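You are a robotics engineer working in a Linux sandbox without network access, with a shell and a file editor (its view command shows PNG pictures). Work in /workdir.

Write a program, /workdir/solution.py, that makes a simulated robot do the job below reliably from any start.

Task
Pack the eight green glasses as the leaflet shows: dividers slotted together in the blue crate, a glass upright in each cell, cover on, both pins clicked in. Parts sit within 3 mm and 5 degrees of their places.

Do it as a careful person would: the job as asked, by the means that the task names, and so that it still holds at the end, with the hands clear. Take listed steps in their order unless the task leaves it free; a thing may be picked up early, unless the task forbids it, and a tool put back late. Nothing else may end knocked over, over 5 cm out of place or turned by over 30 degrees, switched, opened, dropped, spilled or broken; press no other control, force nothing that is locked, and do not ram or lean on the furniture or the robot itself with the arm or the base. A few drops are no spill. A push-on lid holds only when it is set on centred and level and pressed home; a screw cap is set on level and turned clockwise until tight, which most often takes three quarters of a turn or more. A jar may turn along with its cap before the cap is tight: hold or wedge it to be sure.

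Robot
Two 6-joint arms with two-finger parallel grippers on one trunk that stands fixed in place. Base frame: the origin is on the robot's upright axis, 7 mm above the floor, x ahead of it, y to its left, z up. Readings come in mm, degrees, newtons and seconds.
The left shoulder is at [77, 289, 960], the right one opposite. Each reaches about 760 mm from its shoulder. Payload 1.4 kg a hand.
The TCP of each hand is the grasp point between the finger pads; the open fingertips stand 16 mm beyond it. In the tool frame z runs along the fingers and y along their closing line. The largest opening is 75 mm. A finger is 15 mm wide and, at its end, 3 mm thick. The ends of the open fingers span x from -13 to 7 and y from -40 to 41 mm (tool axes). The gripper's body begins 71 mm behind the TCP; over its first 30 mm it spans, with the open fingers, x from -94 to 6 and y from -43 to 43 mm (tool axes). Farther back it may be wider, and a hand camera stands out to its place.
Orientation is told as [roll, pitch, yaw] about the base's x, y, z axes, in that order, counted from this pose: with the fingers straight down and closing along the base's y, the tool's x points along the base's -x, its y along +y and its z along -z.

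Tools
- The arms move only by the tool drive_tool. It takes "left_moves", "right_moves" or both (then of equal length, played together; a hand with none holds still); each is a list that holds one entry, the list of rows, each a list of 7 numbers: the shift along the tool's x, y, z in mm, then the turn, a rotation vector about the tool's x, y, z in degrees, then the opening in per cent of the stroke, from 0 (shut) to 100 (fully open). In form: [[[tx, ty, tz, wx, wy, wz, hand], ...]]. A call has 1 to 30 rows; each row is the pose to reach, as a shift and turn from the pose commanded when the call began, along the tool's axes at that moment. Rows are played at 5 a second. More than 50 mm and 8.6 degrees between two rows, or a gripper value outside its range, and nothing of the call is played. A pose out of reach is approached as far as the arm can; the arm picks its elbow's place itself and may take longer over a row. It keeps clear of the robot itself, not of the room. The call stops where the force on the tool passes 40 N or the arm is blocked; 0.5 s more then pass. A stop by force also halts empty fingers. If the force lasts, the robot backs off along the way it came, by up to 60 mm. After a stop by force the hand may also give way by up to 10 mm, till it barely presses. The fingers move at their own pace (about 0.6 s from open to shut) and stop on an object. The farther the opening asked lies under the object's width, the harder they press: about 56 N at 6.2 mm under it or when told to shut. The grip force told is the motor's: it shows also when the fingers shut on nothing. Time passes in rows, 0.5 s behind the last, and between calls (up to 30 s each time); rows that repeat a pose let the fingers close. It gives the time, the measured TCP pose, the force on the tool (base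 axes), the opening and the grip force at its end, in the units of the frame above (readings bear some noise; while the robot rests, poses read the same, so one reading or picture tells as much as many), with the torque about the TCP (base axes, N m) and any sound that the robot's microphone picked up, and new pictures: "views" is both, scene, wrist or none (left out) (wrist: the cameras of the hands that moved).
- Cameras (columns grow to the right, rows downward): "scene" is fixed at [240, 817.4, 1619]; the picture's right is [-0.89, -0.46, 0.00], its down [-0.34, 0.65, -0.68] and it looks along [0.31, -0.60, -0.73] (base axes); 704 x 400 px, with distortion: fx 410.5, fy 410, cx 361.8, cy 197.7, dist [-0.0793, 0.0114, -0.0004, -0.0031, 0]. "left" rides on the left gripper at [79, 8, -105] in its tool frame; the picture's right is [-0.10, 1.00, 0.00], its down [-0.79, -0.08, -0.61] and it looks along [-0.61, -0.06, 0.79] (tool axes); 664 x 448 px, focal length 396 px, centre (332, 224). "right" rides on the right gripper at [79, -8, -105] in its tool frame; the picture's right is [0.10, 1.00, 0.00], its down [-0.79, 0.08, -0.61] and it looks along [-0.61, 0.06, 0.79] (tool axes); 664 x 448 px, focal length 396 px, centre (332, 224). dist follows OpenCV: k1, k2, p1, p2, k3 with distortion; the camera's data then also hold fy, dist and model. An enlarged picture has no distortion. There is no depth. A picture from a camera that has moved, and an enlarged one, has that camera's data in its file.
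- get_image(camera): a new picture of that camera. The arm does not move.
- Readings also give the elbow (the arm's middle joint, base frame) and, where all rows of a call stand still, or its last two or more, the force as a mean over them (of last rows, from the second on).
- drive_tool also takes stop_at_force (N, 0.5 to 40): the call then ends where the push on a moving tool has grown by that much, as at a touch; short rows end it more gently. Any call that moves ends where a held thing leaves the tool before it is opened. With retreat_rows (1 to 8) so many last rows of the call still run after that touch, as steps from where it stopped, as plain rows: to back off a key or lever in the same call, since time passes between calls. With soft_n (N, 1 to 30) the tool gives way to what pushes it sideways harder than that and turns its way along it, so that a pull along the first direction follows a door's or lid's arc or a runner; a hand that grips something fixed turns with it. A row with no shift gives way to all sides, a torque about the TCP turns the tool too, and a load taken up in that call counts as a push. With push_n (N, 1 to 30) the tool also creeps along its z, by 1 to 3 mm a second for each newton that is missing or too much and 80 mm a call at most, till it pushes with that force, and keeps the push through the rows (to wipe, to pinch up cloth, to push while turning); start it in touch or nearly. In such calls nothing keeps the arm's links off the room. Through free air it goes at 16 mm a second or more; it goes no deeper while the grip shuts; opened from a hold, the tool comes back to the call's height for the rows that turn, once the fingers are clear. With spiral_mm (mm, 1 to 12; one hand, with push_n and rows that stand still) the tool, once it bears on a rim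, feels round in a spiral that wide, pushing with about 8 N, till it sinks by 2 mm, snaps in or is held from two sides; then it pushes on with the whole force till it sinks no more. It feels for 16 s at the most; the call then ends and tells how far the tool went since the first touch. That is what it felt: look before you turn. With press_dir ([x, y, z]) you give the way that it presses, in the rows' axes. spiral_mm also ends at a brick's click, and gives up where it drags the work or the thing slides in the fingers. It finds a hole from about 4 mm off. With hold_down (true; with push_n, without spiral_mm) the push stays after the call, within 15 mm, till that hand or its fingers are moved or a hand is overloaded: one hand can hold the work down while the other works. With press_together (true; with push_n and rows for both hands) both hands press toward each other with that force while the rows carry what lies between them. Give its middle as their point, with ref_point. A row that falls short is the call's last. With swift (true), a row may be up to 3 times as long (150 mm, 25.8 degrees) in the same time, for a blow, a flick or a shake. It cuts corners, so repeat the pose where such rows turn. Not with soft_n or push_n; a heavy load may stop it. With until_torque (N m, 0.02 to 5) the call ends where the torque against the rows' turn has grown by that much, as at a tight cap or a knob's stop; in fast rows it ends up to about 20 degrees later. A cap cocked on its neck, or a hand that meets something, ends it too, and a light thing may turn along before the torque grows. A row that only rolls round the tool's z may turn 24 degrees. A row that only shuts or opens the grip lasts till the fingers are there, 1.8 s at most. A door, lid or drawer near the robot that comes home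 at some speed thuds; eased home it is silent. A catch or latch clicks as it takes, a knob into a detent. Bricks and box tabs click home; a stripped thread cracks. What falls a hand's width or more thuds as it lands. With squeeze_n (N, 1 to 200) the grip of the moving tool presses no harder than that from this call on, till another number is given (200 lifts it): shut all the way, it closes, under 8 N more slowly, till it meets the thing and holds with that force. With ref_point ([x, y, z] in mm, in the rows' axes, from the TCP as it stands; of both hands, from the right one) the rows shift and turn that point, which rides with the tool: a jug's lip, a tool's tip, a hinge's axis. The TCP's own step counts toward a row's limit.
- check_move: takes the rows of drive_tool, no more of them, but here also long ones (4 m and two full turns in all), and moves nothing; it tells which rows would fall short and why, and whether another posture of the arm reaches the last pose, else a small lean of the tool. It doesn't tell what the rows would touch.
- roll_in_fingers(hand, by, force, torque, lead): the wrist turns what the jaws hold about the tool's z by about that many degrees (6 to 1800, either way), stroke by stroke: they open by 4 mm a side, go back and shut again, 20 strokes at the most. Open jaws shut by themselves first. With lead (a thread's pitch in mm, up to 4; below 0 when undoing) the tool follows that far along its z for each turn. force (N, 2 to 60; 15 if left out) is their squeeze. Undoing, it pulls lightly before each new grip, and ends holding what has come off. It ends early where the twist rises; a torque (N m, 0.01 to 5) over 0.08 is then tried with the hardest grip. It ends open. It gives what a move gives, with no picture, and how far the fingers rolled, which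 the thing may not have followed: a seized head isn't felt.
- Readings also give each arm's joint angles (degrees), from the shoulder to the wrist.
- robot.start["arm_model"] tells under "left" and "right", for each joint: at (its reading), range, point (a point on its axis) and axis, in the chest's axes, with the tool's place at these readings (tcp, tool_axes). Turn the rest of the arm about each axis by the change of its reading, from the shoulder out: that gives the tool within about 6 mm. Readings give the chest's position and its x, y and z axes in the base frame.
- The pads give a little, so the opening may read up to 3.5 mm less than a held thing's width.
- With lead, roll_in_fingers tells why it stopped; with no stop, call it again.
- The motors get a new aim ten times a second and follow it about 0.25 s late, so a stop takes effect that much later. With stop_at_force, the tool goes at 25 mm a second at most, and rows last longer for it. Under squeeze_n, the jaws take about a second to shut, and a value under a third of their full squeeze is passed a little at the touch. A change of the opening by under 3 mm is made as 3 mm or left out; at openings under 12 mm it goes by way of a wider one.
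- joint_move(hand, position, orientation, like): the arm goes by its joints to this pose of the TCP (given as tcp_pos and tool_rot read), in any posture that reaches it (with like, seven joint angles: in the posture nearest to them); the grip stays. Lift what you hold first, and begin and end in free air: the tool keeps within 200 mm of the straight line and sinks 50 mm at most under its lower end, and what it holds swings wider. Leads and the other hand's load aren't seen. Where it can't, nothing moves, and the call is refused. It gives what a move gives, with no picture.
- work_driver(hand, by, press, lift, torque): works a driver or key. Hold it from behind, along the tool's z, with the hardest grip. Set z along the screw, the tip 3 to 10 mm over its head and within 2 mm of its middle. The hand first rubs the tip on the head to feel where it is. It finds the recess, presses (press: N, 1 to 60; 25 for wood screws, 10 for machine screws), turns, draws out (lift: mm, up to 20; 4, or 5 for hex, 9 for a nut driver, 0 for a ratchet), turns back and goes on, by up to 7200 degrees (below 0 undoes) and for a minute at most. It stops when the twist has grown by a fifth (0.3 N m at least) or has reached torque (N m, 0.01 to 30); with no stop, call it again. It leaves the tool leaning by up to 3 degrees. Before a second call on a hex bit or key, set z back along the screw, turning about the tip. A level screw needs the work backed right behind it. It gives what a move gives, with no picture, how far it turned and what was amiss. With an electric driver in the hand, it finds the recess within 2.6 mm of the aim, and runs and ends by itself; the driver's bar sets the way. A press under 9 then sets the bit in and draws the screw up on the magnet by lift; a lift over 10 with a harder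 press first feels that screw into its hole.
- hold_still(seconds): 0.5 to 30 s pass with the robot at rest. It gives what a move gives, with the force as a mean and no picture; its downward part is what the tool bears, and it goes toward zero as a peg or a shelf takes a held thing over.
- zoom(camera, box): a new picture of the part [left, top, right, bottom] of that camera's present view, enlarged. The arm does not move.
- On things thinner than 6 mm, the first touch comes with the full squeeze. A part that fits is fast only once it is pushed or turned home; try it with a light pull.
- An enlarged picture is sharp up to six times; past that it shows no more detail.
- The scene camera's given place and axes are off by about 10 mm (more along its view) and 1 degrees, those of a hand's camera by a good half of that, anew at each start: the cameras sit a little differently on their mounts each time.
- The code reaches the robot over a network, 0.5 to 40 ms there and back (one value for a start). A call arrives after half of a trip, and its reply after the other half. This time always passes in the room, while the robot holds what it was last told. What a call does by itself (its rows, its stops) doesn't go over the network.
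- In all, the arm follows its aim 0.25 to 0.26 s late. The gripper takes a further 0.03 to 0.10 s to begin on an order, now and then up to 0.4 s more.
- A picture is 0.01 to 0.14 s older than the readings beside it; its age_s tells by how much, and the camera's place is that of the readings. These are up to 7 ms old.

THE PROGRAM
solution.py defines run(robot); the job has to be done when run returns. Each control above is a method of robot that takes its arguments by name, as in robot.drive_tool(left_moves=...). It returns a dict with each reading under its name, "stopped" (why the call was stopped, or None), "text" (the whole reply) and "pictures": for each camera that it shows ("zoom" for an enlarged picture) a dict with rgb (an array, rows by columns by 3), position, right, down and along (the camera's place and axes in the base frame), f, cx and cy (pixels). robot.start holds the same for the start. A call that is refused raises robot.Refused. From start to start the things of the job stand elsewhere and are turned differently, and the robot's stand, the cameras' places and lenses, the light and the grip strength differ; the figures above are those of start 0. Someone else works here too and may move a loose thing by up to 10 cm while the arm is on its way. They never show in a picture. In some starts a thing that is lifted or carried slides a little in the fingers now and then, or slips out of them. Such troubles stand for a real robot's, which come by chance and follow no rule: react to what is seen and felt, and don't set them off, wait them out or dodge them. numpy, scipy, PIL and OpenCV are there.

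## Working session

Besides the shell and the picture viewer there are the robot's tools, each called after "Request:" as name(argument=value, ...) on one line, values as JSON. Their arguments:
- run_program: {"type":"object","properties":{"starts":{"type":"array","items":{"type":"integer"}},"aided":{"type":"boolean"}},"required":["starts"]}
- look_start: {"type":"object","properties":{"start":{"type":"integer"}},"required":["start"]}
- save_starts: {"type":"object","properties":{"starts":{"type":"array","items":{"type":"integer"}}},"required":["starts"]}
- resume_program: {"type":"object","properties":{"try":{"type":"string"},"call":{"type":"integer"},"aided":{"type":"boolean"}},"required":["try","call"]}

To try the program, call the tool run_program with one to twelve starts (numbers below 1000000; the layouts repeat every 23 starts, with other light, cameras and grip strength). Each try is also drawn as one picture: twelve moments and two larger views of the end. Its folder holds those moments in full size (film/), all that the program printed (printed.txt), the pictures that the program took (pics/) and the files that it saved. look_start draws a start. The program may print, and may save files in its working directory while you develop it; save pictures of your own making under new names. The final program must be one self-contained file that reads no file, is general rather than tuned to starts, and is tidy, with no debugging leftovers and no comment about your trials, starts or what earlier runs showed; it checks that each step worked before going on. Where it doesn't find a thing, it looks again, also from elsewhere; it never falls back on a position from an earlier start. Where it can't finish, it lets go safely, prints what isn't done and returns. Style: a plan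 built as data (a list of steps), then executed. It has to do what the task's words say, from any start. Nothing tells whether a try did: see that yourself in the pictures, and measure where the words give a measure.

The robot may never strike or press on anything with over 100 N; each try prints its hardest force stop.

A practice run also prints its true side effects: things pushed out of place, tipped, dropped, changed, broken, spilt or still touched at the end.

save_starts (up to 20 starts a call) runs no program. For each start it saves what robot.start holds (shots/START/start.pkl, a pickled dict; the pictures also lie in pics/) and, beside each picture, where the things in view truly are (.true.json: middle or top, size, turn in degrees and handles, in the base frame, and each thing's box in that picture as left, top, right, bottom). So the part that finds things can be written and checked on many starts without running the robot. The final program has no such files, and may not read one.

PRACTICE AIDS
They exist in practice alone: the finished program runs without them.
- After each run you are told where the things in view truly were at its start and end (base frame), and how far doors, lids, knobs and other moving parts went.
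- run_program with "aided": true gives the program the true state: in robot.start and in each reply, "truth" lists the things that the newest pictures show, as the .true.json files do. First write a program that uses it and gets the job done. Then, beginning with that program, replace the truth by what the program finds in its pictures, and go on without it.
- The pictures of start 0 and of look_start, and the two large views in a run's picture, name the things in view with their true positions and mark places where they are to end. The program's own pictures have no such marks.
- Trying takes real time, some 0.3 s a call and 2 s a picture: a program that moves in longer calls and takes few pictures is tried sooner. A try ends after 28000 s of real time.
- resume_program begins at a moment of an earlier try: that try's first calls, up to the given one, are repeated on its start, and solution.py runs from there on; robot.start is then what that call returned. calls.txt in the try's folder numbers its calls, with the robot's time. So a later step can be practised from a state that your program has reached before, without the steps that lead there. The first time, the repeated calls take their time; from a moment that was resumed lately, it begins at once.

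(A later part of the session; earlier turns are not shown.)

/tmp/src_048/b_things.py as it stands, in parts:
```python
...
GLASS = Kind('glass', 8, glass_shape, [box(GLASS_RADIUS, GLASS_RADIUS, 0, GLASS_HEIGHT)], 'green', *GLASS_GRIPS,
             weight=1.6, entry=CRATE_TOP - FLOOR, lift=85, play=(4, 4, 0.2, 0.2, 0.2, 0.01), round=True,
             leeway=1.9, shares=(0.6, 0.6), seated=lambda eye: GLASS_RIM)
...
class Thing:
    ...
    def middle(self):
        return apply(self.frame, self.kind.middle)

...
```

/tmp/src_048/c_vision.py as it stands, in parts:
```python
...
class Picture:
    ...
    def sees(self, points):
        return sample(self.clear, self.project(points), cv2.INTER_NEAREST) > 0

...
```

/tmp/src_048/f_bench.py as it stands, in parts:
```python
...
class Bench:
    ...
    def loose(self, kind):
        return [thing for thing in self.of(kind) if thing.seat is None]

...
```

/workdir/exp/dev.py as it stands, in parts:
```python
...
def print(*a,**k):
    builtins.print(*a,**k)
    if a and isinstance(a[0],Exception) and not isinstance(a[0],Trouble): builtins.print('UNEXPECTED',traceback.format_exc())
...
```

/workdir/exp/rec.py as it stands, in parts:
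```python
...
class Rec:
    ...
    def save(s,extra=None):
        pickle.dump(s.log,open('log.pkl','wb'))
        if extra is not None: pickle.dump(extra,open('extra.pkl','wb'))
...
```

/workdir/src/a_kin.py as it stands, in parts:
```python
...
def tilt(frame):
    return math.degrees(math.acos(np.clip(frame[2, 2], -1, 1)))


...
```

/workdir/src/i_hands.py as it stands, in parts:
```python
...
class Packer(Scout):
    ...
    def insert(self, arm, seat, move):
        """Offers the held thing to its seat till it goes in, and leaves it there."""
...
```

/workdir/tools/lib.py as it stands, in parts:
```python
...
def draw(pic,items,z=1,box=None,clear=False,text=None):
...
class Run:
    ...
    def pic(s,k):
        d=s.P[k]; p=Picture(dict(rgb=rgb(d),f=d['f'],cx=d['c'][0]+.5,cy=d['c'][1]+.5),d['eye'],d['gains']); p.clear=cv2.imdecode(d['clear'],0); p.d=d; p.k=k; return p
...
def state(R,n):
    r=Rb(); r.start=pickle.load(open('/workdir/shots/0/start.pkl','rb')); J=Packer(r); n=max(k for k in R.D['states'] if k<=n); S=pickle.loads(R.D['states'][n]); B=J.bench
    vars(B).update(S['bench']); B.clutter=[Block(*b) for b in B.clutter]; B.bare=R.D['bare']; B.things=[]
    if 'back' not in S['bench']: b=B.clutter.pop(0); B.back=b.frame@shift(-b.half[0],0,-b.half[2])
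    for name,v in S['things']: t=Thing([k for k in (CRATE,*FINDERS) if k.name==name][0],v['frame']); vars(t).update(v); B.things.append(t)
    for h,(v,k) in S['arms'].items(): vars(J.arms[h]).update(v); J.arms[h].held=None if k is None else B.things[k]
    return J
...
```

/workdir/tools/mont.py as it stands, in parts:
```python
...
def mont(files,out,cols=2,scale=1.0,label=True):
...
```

```bash
cd /workdir && cat > /tmp/t.py <<'EOF'
import sys; sys.path.insert(0,'/workdir/tools')
from lib import *
R=Run('runs/049_start100')
for n in sorted(R.D['states'])[-14:-4]:
    B=state(R,n).bench; print(n,[(t.middle.round(),round(tilt(t.frame))) for t in B.loose(GLASS)])
t=B.loose(GLASS)[0]; ks=[k for k in range(126,259) if R.P[k]['eye'][1,3]*t.middle[1]>0 and R.pic(k).sees(t.hull).mean()>.6]; print(ks)
mont([draw(R.pic(k),[(GLASS.shape,t.frame)],text=str(k)) for k in ks[-2:]],'view/a.png',2) if 0 else Image.fromarray(np.hstack([np.array(draw(R.pic(k),[(GLASS.shape,t.frame)],text=str(k))) for k in ks[-2:]])).save('view/a.png')
EOF
python3 /tmp/t.py; sed -n '/def lose/,/^$/p;/def look/,/^$/p' src/f_bench.py; sed -n '/^def find_fallen/,/^$/p;/^def find(/,$p' src/e_find.py; sed -n '/def likely_hand/,/^$/p' src/g_choose.py
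```

```text
376 [(array([ 569., -119.,  793.]), 0), (array([549., -40., 791.]), 0), (array([472., -62., 792.]), 0), (array([ 327., -156.,  788.]), 20)]
379 [(array([ 569., -119.,  793.]), 0), (array([549., -40., 791.]), 0), (array([472., -62., 792.]), 0), (array([ 326., -155.,  791.]), 19)]
526 [(array([ 568., -121.,  792.]), 0), (array([549., -43., 792.]), 1), (array([472., -61., 793.]), 0)]
528 [(array([ 568., -118.,  794.]), 0), (array([549., -43., 792.]), 1), (array([471., -60., 793.]), 0)]
699 [(array([ 573., -116.,  796.]), 1), (array([549., -43., 793.]), 0)]
702 [(array([ 571., -118.,  794.]), 1), (array([549., -43., 793.]), 0)]
947 [(array([557., -39., 795.]), 1), (array([840., 594., 786.]), 123)]
950 [(array([554., -38., 795.]), 1), (array([840., 594., 786.]), 123)]
1025 [(array([840., 594., 786.]), 123)]
1027 [(array([840., 594., 786.]), 123)]
[150, 151, 159, 222, 223, 231, 252]
    def lose(self, thing, frame):
        """Notes that a thing has fallen from this frame."""
        if thing.kind is CRATE:
            self.set_crate(shift(z=self.table - frame[2, 3]) @ levelled(frame))
        else:
            self.things.remove(thing)
        self.fallen[thing.kind] = apply(frame, thing.kind.middle)

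    def look(self, arm, points, distances, direction=UP, **options):
        """A picture of the points from the handiest place that shows them well."""
        tools, joints, share, lean = self.views(arm, points, distances, direction, **options)
        if not len(tools):
            raise Trouble(f'the {arm.hand} hand finds no place to look from')
        self.travel(arm, tools[np.argmin(0.3 * lean - 60 * share + 0.08 * abs(joints - arm.joints).max(1))])
        return arm.picture()

def find_fallen(kind, picture, table):
    """Finds a thing also where it has fallen over or rests on something."""
    slants = [(0, 14, -14, 28, -28, 42, -42), (0, 8, -8, 16, -16)] if kind is COVER else []
    for level in (0, -BOARD, 20, 40, 66) if kind in (GLASS, COVER) else (0,):
        yield from FINDERS[kind](kind, picture, table + level, *slants)
    patch = cv2.morphologyEx(mask(picture, kind.colour) * picture.clear, cv2.MORPH_OPEN, np.ones((3, 3)))
    outlines, _ = cv2.findContours(cv2.morphologyEx(patch, cv2.MORPH_CLOSE, np.ones((19, 19))),
                                   cv2.RETR_EXTERNAL, cv2.CHAIN_APPROX_SIMPLE)
    for outline in sorted(outlines, key=cv2.contourArea)[-4:]:
        if cv2.contourArea(outline) > 400 and kind is not COVER:
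            found = best_fit((refit(picture, kind.centred(guess), guess, 5, (5, 5, 5, 5, 5, 5))
                              for guess in match_outline(kind, picture, table, outline[:, 0])), 0.97)
            yield found._replace(frame=found.frame @ pose(-kind.middle), share=found.share - 0.08)

def find(kind, pictures, table, known=(), finder=None):
    """The things of this kind that the pictures show besides the known ones, the surest first."""
    scored = []
    for picture in pictures:
        for found in (finder or FINDERS[kind])(kind, picture, table):
            seen = picture.sees(apply(found.frame, kind.hull)).mean()
            if found.share > 0.55 and found.count > 24 and seen > 0.45:
                scored.append((found.share + 0.5 * seen, found.frame))
    things = [thing for thing in known if FINDERS.get(thing.kind) is FINDERS[kind]]
    for _, frame in sorted(scored, key=lambda pair: -pair[0]):
        thing = Thing(kind, frame)
        if not any(other.contains(thing.middle) for other in things):
            things.append(thing)
    return [thing for thing in things if thing not in known]
    def likely_hand(self, thing, goal):
        return HANDS[self.move(3 * self.strains(thing.kind, thing.frame), self.strains(thing.kind, goal)).arm]
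```

View /workdir/view/a.png

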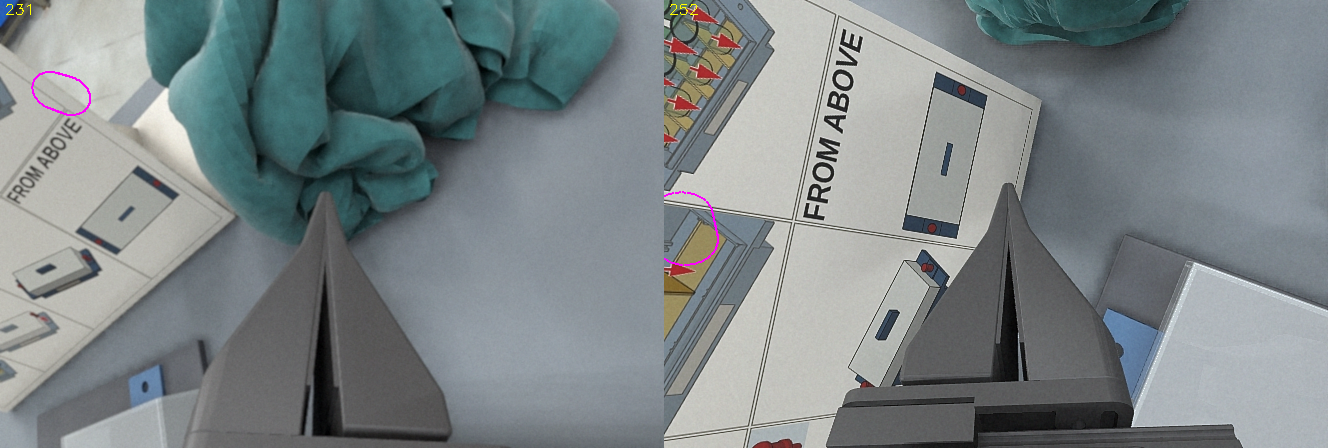

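```bash
cd /workdir && wc -l src/*.py && cat src/h_scene.py
```

```text
    14 src/_head.py
   126 src/a_kin.py
   296 src/b_shapes.py
   166 src/b_things.py
   175 src/c_vision.py
   240 src/d_arm.py
   228 src/e_find.py
   256 src/f_bench.py
   190 src/g_choose.py
   243 src/h_scene.py
   357 src/i_hands.py
    42 src/j_run.py
  2333 total

# ---------------------------------------------------------------- getting to know the scene

CRATE_POINTS = np.array([(x, y, LEDGE) for x in np.linspace(-1, 1, 7) * CRATE_LENGTH for y in (-CRATE_WIDTH, CRATE_WIDTH)])
SIDES = np.array([(0, 0, 0), (-0.35, 0, 0), (0.2, 0.3, 0), (0.2, -0.3, 0)])
SURVEY = [(340, 0), (560, 0), (560, 220), (340, 220), (320, 440), (540, 440)]
REST = {'left': forward('left', [75, 5, 100, 75, 0, 0]), 'right': forward('right', [-75, 5, 100, 75, 0, 0])}


class Scout:
    """Keeps the bench up to date with the hands' cameras."""

    def __init__(self, robot):
        self.robot = robot
        self.arms = {hand: Arm(robot, hand) for hand in HANDS}
        self.bench = Bench()
        self.busy = None

    def use(self, hand):
        """The arm that works next; the other one goes to rest."""
        arm = self.arms[hand]
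        if self.busy not in (None, arm):
            self.rest(self.busy)
        self.busy = arm
        return arm

    def rest(self, arm):
        self.bench.travel(arm, arm.tool_at(backward(arm.hand, REST[arm.hand])[0]))
        self.busy = None

    def wake(self):
        for arm in self.arms.values():
            arm.relax()
            self.rest(arm)

    def search_crate(self, arm, near=None):
        spots = [(450, 0), (450, 220), (450, -220), (350, 0), (560, 0), (400, 400), (400, -400)]
        for x, y in ([] if near is None else [near[:2, 3]]) + spots:
            picture = self.bench.look(arm, apply(shift(x, y, self.bench.table) @ spin(z=90), CRATE_POINTS), (430,))
            found = find_crate(picture, self.bench.table, self.bench.crate_shape(), 6)
            if found:
                return picture, found
        raise Trouble('the crate is not to be seen')

    def calibrate(self, arm, near=None):
        """Looks at the crate from many sides to learn where this hand and its camera truly are."""
        picture, found = self.search_crate(arm, near)
        fingers, sightings, visited, refused = False, [], [], 0
        for _ in range(30):
            if found:
                seen = inverse(picture.eye) @ found.frame
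                fingers = fingers or arm.find_fingers()
                crate = levelled(found.frame)
            if found and fingers:
                sightings.append(arm.sighting(seen, found.spread))
                crate, misses = arm.calibrate(sightings)
                if len(sightings) > 5 and misses.max() > 9:
                    del sightings[misses.argmax()]
                    refused += 1
                    if refused % 3 == 0:  # the crate has been moved meanwhile
                        sightings, crate = [], levelled(found.frame)
                elif len(sightings) == 10:
                    return crate
            visited.append(arm.joints)
            tools, joints, share, _ = self.bench.views(arm, apply(crate, CRATE_POINTS), (250, 310, 380),
                                                       leans=(0, 15, 30, 42))
            novelty = np.min([np.linalg.norm((joints - old) * [2, 1, 0.7, 1, 1, 0.4], axis=1) for old in visited], 0)
            merit = novelty + 150 * np.minimum(share, 0.85) - 0.25 * abs(joints - arm.joints).max(1)
            self.bench.travel(arm, tools[merit.argmax()])
            picture = arm.picture()
            found = fit([picture], EMPTY_CRATE, crate, (8, 8, 8, 2, 2, 2), (8, 5, 3.5, 2.5, 2.5))
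            if found.share < 0.8:
                found = find_crate(picture, crate[2, 3], EMPTY_CRATE, 4)
        raise Trouble(f'the {arm.hand} arm could not be calibrated')

    def get_ready(self):
        """Calibrates both arms and gives them one room, in which they see the crate at the same place."""
        self.wake()
        crates = {}
        for hand in HANDS:
            crates[hand] = self.calibrate(self.use(hand), crates.get('left'))
        for hand in HANDS * 2:
            now = facing(levelled(self.search_crate(self.use(hand), crates[hand])[1].frame), crates[hand])
            if np.hypot(*(apply(now, CRATE_POINTS) - apply(crates[hand], CRATE_POINTS)).T[:2]).max() < 6:
                break
            crates[hand] = now
        place = (crates['left'][:3, 3] + crates['right'][:3, 3]) / 2
        crate = pose(place, crates['left'][:3, :3]) @ spin(z=wrap(heading(crates['right']) - heading(crates['left']), 180) / 2)
        for hand, arm in self.arms.items():
            arm.room = facing(crate, crates[hand]) @ inverse(crates[hand])
        self.bench.table, self.bench.things = place[2], [Thing(CRATE, crate)]
        self.bench.unseen(place[0] + 40)
        return True

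    def sweep(self, hand, height, spots):
        """Pictures of this hand's side of the bench; a spot is how far ahead, and how far beside the crate."""
        arm = self.use(hand)
        arm.grip(0)
        for ahead, beside in spots:
            middle = (ahead, self.bench.crate.frame[1, 3] + beside * np.sign(ARM_FOOT[hand][1]), self.bench.table)
            points = lattice(*box(0.3 * height, 0.3 * height, 0, 0), 50) + middle
            if len(self.bench.views(arm, points, (height,), pixel=(0, -55))[0]):
                yield self.bench.look(arm, points, (height,), pixel=(0, -55))

    def survey(self):
        bench = self.bench
        albums = [list(self.sweep(hand, 440, SURVEY)) for hand in HANDS]
        for kind in FINDERS:
            bench.things += find(kind, albums[0] + albums[1], bench.table, bench.things)[:kind.count]
        for kind in (LONG, SHORT, COVER, GLASS):
            self.search(kind)
        bench.map_table(albums)
        return True

    def search(self, kind):
        """Looks where a thing fell, then all over the bench from nearer and nearer, till none of its kind is missing."""
        def looks():
            if kind in bench.fallen:
                points = lattice(*box(90, 90, 0, 0), 45) + [*bench.fallen[kind][:2], bench.table + 30]
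                arm = self.use('left' if bench.fallen[kind][1] > 0 else 'right')
                arm.opening = STROKE
                yield from (bench.look(arm, points, (330, 380), UP + side) for side in SIDES)
            for height, hand in itertools.product((380, 290), HANDS[::-1] if kind.round else HANDS):
                yield from self.sweep(hand, height, [(ahead, beside + height - 380) for beside in range(0, 700, 170)
                                                     for ahead in (260, 440, 620)[::1 if beside % 340 else -1]])

        bench = self.bench
        for picture in looks() if bench.missing(kind) else ():
            self.review(picture, kind)
            if not bench.missing(kind):
                break

    def review(self, picture, kind, focus=None):
        """Updates the loose things of a kind from a picture, which may have been aimed at one of them."""
        bench, unseen, new = self.bench, self.bench.loose(kind), []
        for found in find(kind, [picture], bench.table, [thing for thing in bench.things if thing not in unseen]):
            same = [thing for thing in unseen if thing.is_at(found)]
            if not same:
                new.append(found)
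                continue
            unseen.remove(same[0])
            if same[0] is focus or picture.sees(found.hull).mean() > 0.9:
                same[0].frame = found.frame
        for found in new:
            moved = [thing for thing in unseen if thing is not focus and np.linalg.norm(thing.middle - found.middle) < 130]
            if moved and not bench.missing(kind) and picture.sees(found.hull).mean() > 0.7:
                gone = max(moved, key=lambda thing: picture.sees(thing.hull).mean())
                unseen.remove(gone)
                bench.things.remove(gone)
            if bench.missing(kind):
                bench.things.append(found)
        if kind in bench.fallen and bench.missing(kind):
            rest = picture.without([thing.hull for thing in bench.things if FINDERS.get(thing.kind) is FINDERS[kind]])
            bench.things += find(kind, [rest], bench.table, bench.things, find_fallen)[:1]

    def inspect(self, arm, thing):
        """Looks closely at a loose thing and at what lies around it; tells whether it is still there."""
        bench, kind, arm.opening = self.bench, thing.kind, STROKE
        distance = 190 + 0.4 * np.ptp(kind.hull[:, 0])
        for side in np.roll(SIDES, -thing.looks, 0)[:3]:
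            picture = bench.look(arm, thing.hull, (distance, distance + 50), thing.best_side(ARM_FOOT[arm.hand]) + side)
            thing.looks += 1
            if any(map(thing.is_at, find(kind, [picture], bench.table))) or self.see_thing(picture, thing, 6, 0.7):
                break
        else:
            bench.lose(thing, thing.frame)
        for other in FINDERS:
            if any(gaps(blocks_of(other, near.frame), as_balls(thing.hull)[None])[0] < 110
                   for near in bench.loose(other)) or (other, kind) == (HOLDER, PIN):
                self.review(picture, other, thing)
        return thing in bench.things

    def see_thing(self, picture, thing, slack, least=0.55):
        """Updates a thing's pose from a picture; tells whether it is within `slack` mm of where it was."""
        kind = thing.kind
        if kind is CRATE or thing.seat is not None:
            return self.see_crate(self.busy, picture, slack, least)
        centre = pose(kind.middle)
        turns = [1.2, 1.2, 0.01] if kind.round else [0.2, 0.1, 0.4]
        aside = ring([(0, 1.4 * slack), (0, 2.4 * slack)]) @ picture.eye[:3, :3].T @ thing.frame[:3, :3]
        jumps = [pose(spot) for spot in aside] + [shift(x) for x in (-9, -5, 5, 9) if slack > 4]
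        found = refit(picture, kind.centred(thing.frame), thing.frame @ centre, slack,
                      np.array([1, 1, 1, *turns]) * slack / 2, jumps, 0.08 if slack > 4 else 0.2)
        if found.share < least or found.count < 30 * least:
            return False
        thing.frame = found.frame @ inverse(centre)
        return True

    def see_crate(self, arm, picture, slack, least=0.55):
        """Updates the crate's pose from a picture; tells whether it is within `slack` mm of where it was."""
        hulls = [apply(arm.tool @ arm.hold, arm.held.kind.opaque)] if arm.held else []
        jumps = [pose(spot) for spot in ring([(0, min(2 * slack, 9))]) if slack > 1]
        found = refit(picture.without(hulls), self.bench.crate_shape(), self.bench.crate.frame, slack,
                      np.array([1, 1, 1, 0.2, 0.2, 0.3]) * slack / 2, jumps)
        if found.share < least or found.count < 45 * least:
            return False
        self.bench.set_crate(found.frame)
        return True

    def locate_crate(self, arm):
        """Finds the crate anew, wherever it may be; gives the picture that shows it."""
        crate = self.bench.crate
        picture = self.bench.look(arm, apply(crate.frame, CRATE_POINTS), (290, 350))
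        if not self.see_crate(arm, picture, 10, 0.7):
            picture, found = self.search_crate(arm, crate.frame)
            self.bench.set_crate(found.frame)
        return picture

    def seat_seen(self, picture, thing):
        """Where the picture shows a packed thing, in the crate's frame, or None."""
        kind, crate = thing.kind, self.bench.crate.frame
        found = refit(picture, kind.seated, thing.frame, 5, kind.play, kind.perches)
        if found.share < 0.5 or found.count < (22 if kind is GLASS else 10):
            return None
        if kind is COVER:
            crate = shift(z=self.bench.table - crate[2, 3]) @ levelled(crate)
            crate = refit(picture, CRATE_FLANGES, crate, 4, (2, 2, 1, 0.4, 0.4, 0.7)).frame
        return inverse(crate) @ found.frame

    def confirm(self, arm, thing, picture=None):
        """Gives the frame in which a packed thing is seen. If it sits amiss, that is noted; if it is not seen, it is lost."""
        def looks():
            yield from [picture] if picture else []
            for side in SIDES:
                arm.opening = STROKE
                look = self.bench.look(arm, thing.hull, (250, 300), thing.best_side(ARM_FOOT[arm.hand]) + side)
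                yield look if self.see_crate(arm, look, 7) else self.locate_crate(arm)

        seen, amiss = None, False
        for look in looks():
            seen = self.seat_seen(look, thing)
            if seen is not None:
                miss = np.linalg.norm(difference(thing.seat, seen).reshape(2, 3), axis=1).max()
                amiss = thing.kind is not PIN and miss > thing.leeway
                if look is not picture or not amiss:
                    break
        if seen is None:
            self.bench.lose(thing, thing.frame)
            raise Trouble(f'the {thing.kind.name} does not show in its seat')
        if amiss:
            thing.seat, thing.frame = seen, self.bench.crate.frame @ seen
        thing.leeway += 0.2
        return self.bench.crate.frame @ seen
```

```bash
cd /workdir && cat src/f_bench.py
```

```text
# ---------------------------------------------------------------- the bench and the ways over it

Block = namedtuple('Block', 'frame half round skin', defaults=(0.0,))


def block(frame, low, high, is_round=False):
    low, high = np.array(low, float), np.array(high, float)
    return Block(frame @ pose((low + high) / 2), (high - low) / 2, is_round)


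def blocks_of(kind, frame):
    return [block(frame, low, high, kind.round) for low, high in kind.bulk]


ROBOT_TOP = block(np.eye(4), (-100, -435, 800), (146, 435, 895))._replace(skin=26.0)


def gaps(blocks, balls):
    """For each group of balls (x, y, z, radius), its distance from the nearest block."""
    points = np.ascontiguousarray(balls[..., :3].reshape(-1, 3).T)
    least = np.full(points.shape[1], 200.0)
    frames = np.reshape([part.frame for part in blocks], (-1, 4, 4))
    halves = np.reshape([part.half for part in blocks], (-1, 3))
    apart = np.maximum(points.min(1) - frames[:, :3, 3], frames[:, :3, 3] - points.max(1))
    near = (apart < np.einsum('nij,nj->ni', abs(frames[:, :3, :3]), halves) + 80).all(1)
    for frame, half, is_round, skin in itertools.compress(blocks, near):
        beyond = abs(frame[:3, :3].T @ (points - frame[:3, 3:]))
        if is_round:
            beyond[0], beyond[1] = np.sqrt(beyond[0] ** 2 + beyond[1] ** 2), 0
        beyond -= half[:, None]
        least = np.minimum(least, np.sqrt((np.maximum(beyond, 0) ** 2).sum(0)) + np.minimum(beyond.max(0), 0) - skin)
    return (least.reshape(balls.shape[:-1]) - balls[..., 3]).min(-1)


def balls_at(frames, balls):
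    """The balls as they lie at each of many frames."""
    points = balls[..., :3] @ frames[:, :3, :3].transpose(0, 2, 1) + frames[:, None, :3, 3]
    return np.concatenate([points, np.broadcast_to(balls[..., 3:], points.shape[:2] + (1,))], -1)


def as_balls(points, radius=0.0):
    return np.c_[points, np.full(len(points), radius)]


def wrist_balls(hand, tools):
    palm = tools[:, :3, 3] - TOOL_SIDE * tools[:, :3, 0] - TOOL_LENGTH * tools[:, :3, 2]
    return as_balls(palm - 62 * unit(np.cross(np.cross(UP, palm - ARM_FOOT[hand]), tools[:, :3, 2])), 38)[:, None]


class Bench:
    """What is known of the table and the things on it."""

    def __init__(self):
        self.table = ARM_FOOT['left'][2] - 220.0  # only to aim the first looks; then it is measured
        self.things = []
        self.clutter, self.back = [], np.eye(4)
        self.fallen = {}  # for each kind, from where the last thing fell
        self.stood, self.spots = [], []  # on the boards: where glasses stood, and where things can be set down
        self.bare = np.zeros(COARSE.xy.shape[:2])  # how far the table is bare around each cell
        self.unseen(480.0)

    def unseen(self, middle):
        """Until the things are found, the hands keep well over the table and away from its back."""
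        self.clutter = [block(shift(z=self.table), (150, -900, 0), (1000, 900, 95))]
        self.back = shift(middle + 170, 0, self.table)

    def of(self, *kinds):
        return [thing for thing in self.things if thing.kind in kinds]

    def missing(self, kind):
        return kind.count - len(self.of(kind))

    def loose(self, kind):
        return [thing for thing in self.of(kind) if thing.seat is None]

    @property
    def crate(self):
        return self.of(CRATE)[0]

    @property
    def packed(self):
        return [thing for thing in self.things if thing.seat is not None]

    def vacant(self, kind):
        return [seat for seat in SEATS[kind] if not any(thing.is_in(seat) for thing in self.of(kind))]

    def strays(self, kind):
        """The things of this kind that are in or on the crate, but not properly in a seat."""
        return [thing for thing in self.of(kind) if not any(thing.is_in(seat) for seat in SEATS[kind])
                and (abs(apply(inverse(self.crate.frame), thing.middle)[:2]) < [CRATE_LENGTH, CRATE_WIDTH]).all()]

    def crate_shape(self):
        """What shows of the crate as it is packed by now."""
        if not self.packed:
            return EMPTY_CRATE
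        covers = [placed(COVER.shape, thing.seat) for thing in self.packed if thing.kind is COVER]
        dividers = [placed(thing.kind.seated, thing.seat) for thing in self.packed if thing.kind in (LONG, SHORT)]
        return together([CRATE_FLANGES, *covers] if covers else [CRATE_RIM, *dividers])

    def set_crate(self, frame):
        self.crate.frame = facing(frame, self.crate.frame)
        for thing in self.packed:
            thing.frame = self.crate.frame @ thing.seat

    def vacate(self, thing):
        """Notes where a board is flat, as a thing is lifted off it."""
        height = thing.frame[2, 3] - self.table - BOARD
        if tilt(thing.frame) < 3 and abs(height) < 3.5:
            frame = shift(z=-height) @ levelled(thing.frame)
            if thing.kind is COVER:
                self.spots += list(apply(frame, lattice(*box(100, 25, 0, 0), 50)))
            if thing.kind is GLASS:
                self.spots += [(frame[:3, 3] + a + b) / 3 for a, b in itertools.combinations(self.stood, 2)]
                self.stood.append(frame[:3, 3])

    def lose(self, thing, frame):
        """Notes that a thing has fallen from this frame."""
        if thing.kind is CRATE:
            self.set_crate(shift(z=self.table - frame[2, 3]) @ levelled(frame))
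        else:
            self.things.remove(thing)
        self.fallen[thing.kind] = apply(frame, thing.kind.middle)

    @property
    def scenery(self):
        """What stands at the back is not known, so the hands keep out of there, but for a bay where a thing has rolled."""
        places = apply(inverse(self.back), np.reshape([thing.middle for thing in self.things], (-1, 3)))
        bay = places[places[:, 0] > -60] + [60, 0, 0]
        parts = [(bay[:, 0].max(), -1200, 1200), (0, -1200, bay[:, 1].min() - 160),
                 (0, bay[:, 1].max() + 160, 1200)] if len(bay) else [(0, -1200, 1200)]
        return self.clutter + [block(self.back, (front, right, 0), (900, left, 330)) for front, right, left in parts]

    @property
    def fixed(self):
        return [ROBOT_TOP, block(shift(z=self.table), (100, -1000, -40), (1200, 1000, 0))] + self.scenery

    def blocks(self, skip=()):
        if any(thing and thing.kind is CRATE for thing in skip):
            skip = [*skip, *self.packed]
        return [part for thing in self.things if thing not in skip for part in blocks_of(thing.kind, thing.frame)]

    def clearance(self, arm, tools):
        """How far hand, wrist and load stay from everything else at each of these poses."""
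        balls = gripper_balls(max(arm.width, arm.opening))
        if arm.held:
            balls = np.r_[balls, as_balls(apply(arm.hold, arm.held.kind.hull))]
        return gaps(self.fixed + self.blocks([arm.held]),
                    np.concatenate([balls_at(tools, balls), wrist_balls(arm.hand, tools)], 1))

    def travel(self, arm, goal):
        """Takes the hand to a true pose, in an arc over whatever is in the way."""
        start, end = backward(arm.hand, arm.aim)[0], arm.joints_for(goal)
        time = np.linspace(0, 1, 41)[:, None]
        options = []
        for arc in (0, 4, 9, 15, 23):
            share = np.clip((time - 0.1) / 0.8, 0, 1) if arc else time
            rise = np.sin(np.pi / 2 * np.clip(3 * np.minimum(time, 1 - time), 0, 1))
            way = start + (end - start) * share ** 2 * (3 - 2 * share) + arc * rise * [0, -1, 0, 1, 0, 0]
            way = np.clip(way, np.minimum(JOINT_LOW, np.minimum(start, end)), np.maximum(JOINT_HIGH, np.maximum(start, end)))
            tools = np.array([arm.tool_at(joints) for joints in way])
            free = self.clearance(arm, tools)
            gone = np.r_[0, np.cumsum(np.linalg.norm(np.diff(tools[:, :3, 3], axis=0), axis=1))]
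            wanted = np.minimum(22, np.minimum(free[0] + 0.3 * gone, free[-1] + 0.3 * (gone[-1] - gone)) - 3)
            options.append(((wanted - free).max(), arc, way, tools))
            if options[-1][0] <= 0:
                break
        _, _, way, tools = min(options, key=lambda option: option[0] + 0.1 * option[1])
        steps = np.array([difference(a, b) for a, b in zip(tools, tools[1:])])
        rows = np.maximum(np.linalg.norm(steps[:, :3], axis=1) / (30 if arm.held else 42),
                          np.linalg.norm(steps[:, 3:], axis=1) / 8)
        rows = np.r_[0, np.cumsum(rows + 1e-6)]
        arm.follow([[np.interp(share * rows[-1], rows, joint) for joint in way.T] for share in eased(rows[-1])]
                   + [end])

    def views(self, arm, points, distances, direction=UP, leans=(0, 12, 24, 36), pixel=(0, -95)):
        """Free tool poses that look at the points: the poses, their joints, the share seen and the lean."""
        target = np.mean(points, 0)
        sight = unit([*pixel, 396.0])
        aiming = pose(axes=Rotation.align_vectors([-UP], [sight])[0].as_matrix()) @ inverse(arm.mount)
        base = pose(target, Rotation.align_vectors([unit(direction)], [UP])[0].as_matrix())
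        rolls = np.array([spin(z=roll) for roll in range(0, 360, 15)])
        seats = [(lean, base @ spin(z=around) @ spin(y=lean) @ shift(z=distance)) for distance in distances
                 for lean in leans for around in range(0, 360, 45 if lean else 360)]
        tools = np.concatenate([seat @ rolls @ aiming for _, seat in seats])
        lean = np.repeat([lean for lean, _ in seats], len(rolls))
        joints, room = arm.reach(tools)
        good = np.flatnonzero((room > 4) & (abs(joints[:, 0]) < 95) & (joints[:, 1] > -25) & (joints[:, 2] < 140))
        if len(good):
            good = good[self.clearance(arm, tools[good]) > 22]
        return tools[good], joints[good], self.shares(arm, tools[good], points), lean[good]

    @staticmethod
    def shares(arm, tools, points):
        """How many of the points the hand's camera sees from each of these poses."""
        blank = Picture({'rgb': np.zeros((448, 664, 3), np.uint8), 'f': 396.0, 'cx': 332, 'cy': 224}, arm.mount, 1)
        load = [apply(arm.hold, arm.held.kind.opaque)] if arm.held else []
        blank.hide(gripper_hulls(arm.width if arm.held else arm.opening) + load, 12)
        blank.clear[:14] = 0
        return blank.sees((points - tools[:, None, :3, 3]) @ tools[:, :3, :3]).mean(-1)

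    def look(self, arm, points, distances, direction=UP, **options):
        """A picture of the points from the handiest place that shows them well."""
        tools, joints, share, lean = self.views(arm, points, distances, direction, **options)
        if not len(tools):
            raise Trouble(f'the {arm.hand} hand finds no place to look from')
        self.travel(arm, tools[np.argmin(0.3 * lean - 60 * share + 0.08 * abs(joints - arm.joints).max(1))])
        return arm.picture()

    def peek(self, arm, tool, points, aside=0):
        """A picture of the points from near this pose, or so far to its side, with the hand turned as it is there."""
        shifts = np.array([(x, y, z) for x in range(-160, 161, 32) for y in range(-160, 161, 32) for z in (0, 40)])
        tools = np.array([pose(offset) for offset in shifts]) @ tool
        merit = 600 * np.minimum(self.shares(arm, tools, points), 0.7) - np.linalg.norm(shifts, axis=1)
        merit += 2 * np.minimum(abs(shifts @ tool[:3, 1]), aside)
        merit -= 1000 * (arm.reach(tools)[1] < 0.5) + 20 * np.maximum(12 - self.clearance(arm, tools), 0)
        self.travel(arm, tools[merit.argmax()])
        return arm.picture()

    def map_table(self, albums):
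        """Finds from each hand's pictures where the table is bare, and where a cloth lies on it."""
        def beside(thing):
            return (abs(apply(inverse(levelled(thing.frame)), COARSE.level(0))[..., :2]) - thing.kind.hull.max(0)[:2]).max(-1)

        around = beside(self.crate)
        bare, cloth = np.zeros((2,) + around.shape)
        for pictures in albums:
            flats = []
            for picture in pictures:
                teal, seen = COARSE.flatten(picture, mask(picture, 'teal'), self.table + 30)
                cloth += teal - 0.5 * seen
                red, green, blue = cv2.split(cv2.log(cv2.GaussianBlur(as_float(picture), (0, 0), 1.5) + 10))
                crate, seen = COARSE.flatten(picture, mask(picture, 'blue'), self.table)
                tints = [COARSE.flatten(picture, image, self.table)[0] for image in (blue - red, blue - green, -green)]
                flats.append((np.stack(tints, -1), (seen > 0.99) & (crate < 0.01)))
            usual = np.median(np.concatenate([flat[seen & (around > 4) & (around < 40)] for flat, seen in flats]), 0)
            for flat, seen in flats:
                bare += seen * ((abs(flat - usual - [0.05, 0.03, 0.1]) < [0.1, 0.065, 0.4]).all(-1) - 0.45)
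        bare = ndimage.binary_closing(ndimage.binary_opening(bare > 0) | (around < 4), iterations=2)
        for thing in self.of(COVER, LONG, SHORT):  # their board is nearly of the table's colour
            bare &= beside(thing) > (18 if thing.kind is COVER else 60)
        labels, _ = ndimage.label(bare)
        self.bare = ndimage.distance_transform_edt(labels == labels.flat[around.argmin()]) * COARSE.cell
        cloth = ndimage.binary_opening(ndimage.binary_closing(cloth > 0, iterations=3), iterations=4)
        self.clutter, self.back = [], self.behind_things()
        for heap, height in ((cloth, 60), (ndimage.binary_erosion(cloth, iterations=6), 125)):
            for row in range(0, len(heap), 7):
                for part in ndimage.find_objects(np.uint8(heap[row:row + 7])):
                    cells = COARSE.xy[row:row + 7][part]
                    self.clutter.append(block(shift(z=self.table), (*cells[0, 0] - 2, 0), (*cells[-1, -1] + 2, height)))

    def behind_things(self):
        yaw = np.median([wrap(heading(thing.frame), 180) for thing in self.of(LONG, SHORT, COVER)] or [0])
        frame = shift(z=self.table) @ spin(z=yaw)
        depth = max(apply(inverse(frame), thing.hull)[:, 0].max() for thing in self.of(CRATE, COVER, LONG, GLASS))
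        return frame @ shift(depth + 65)
```

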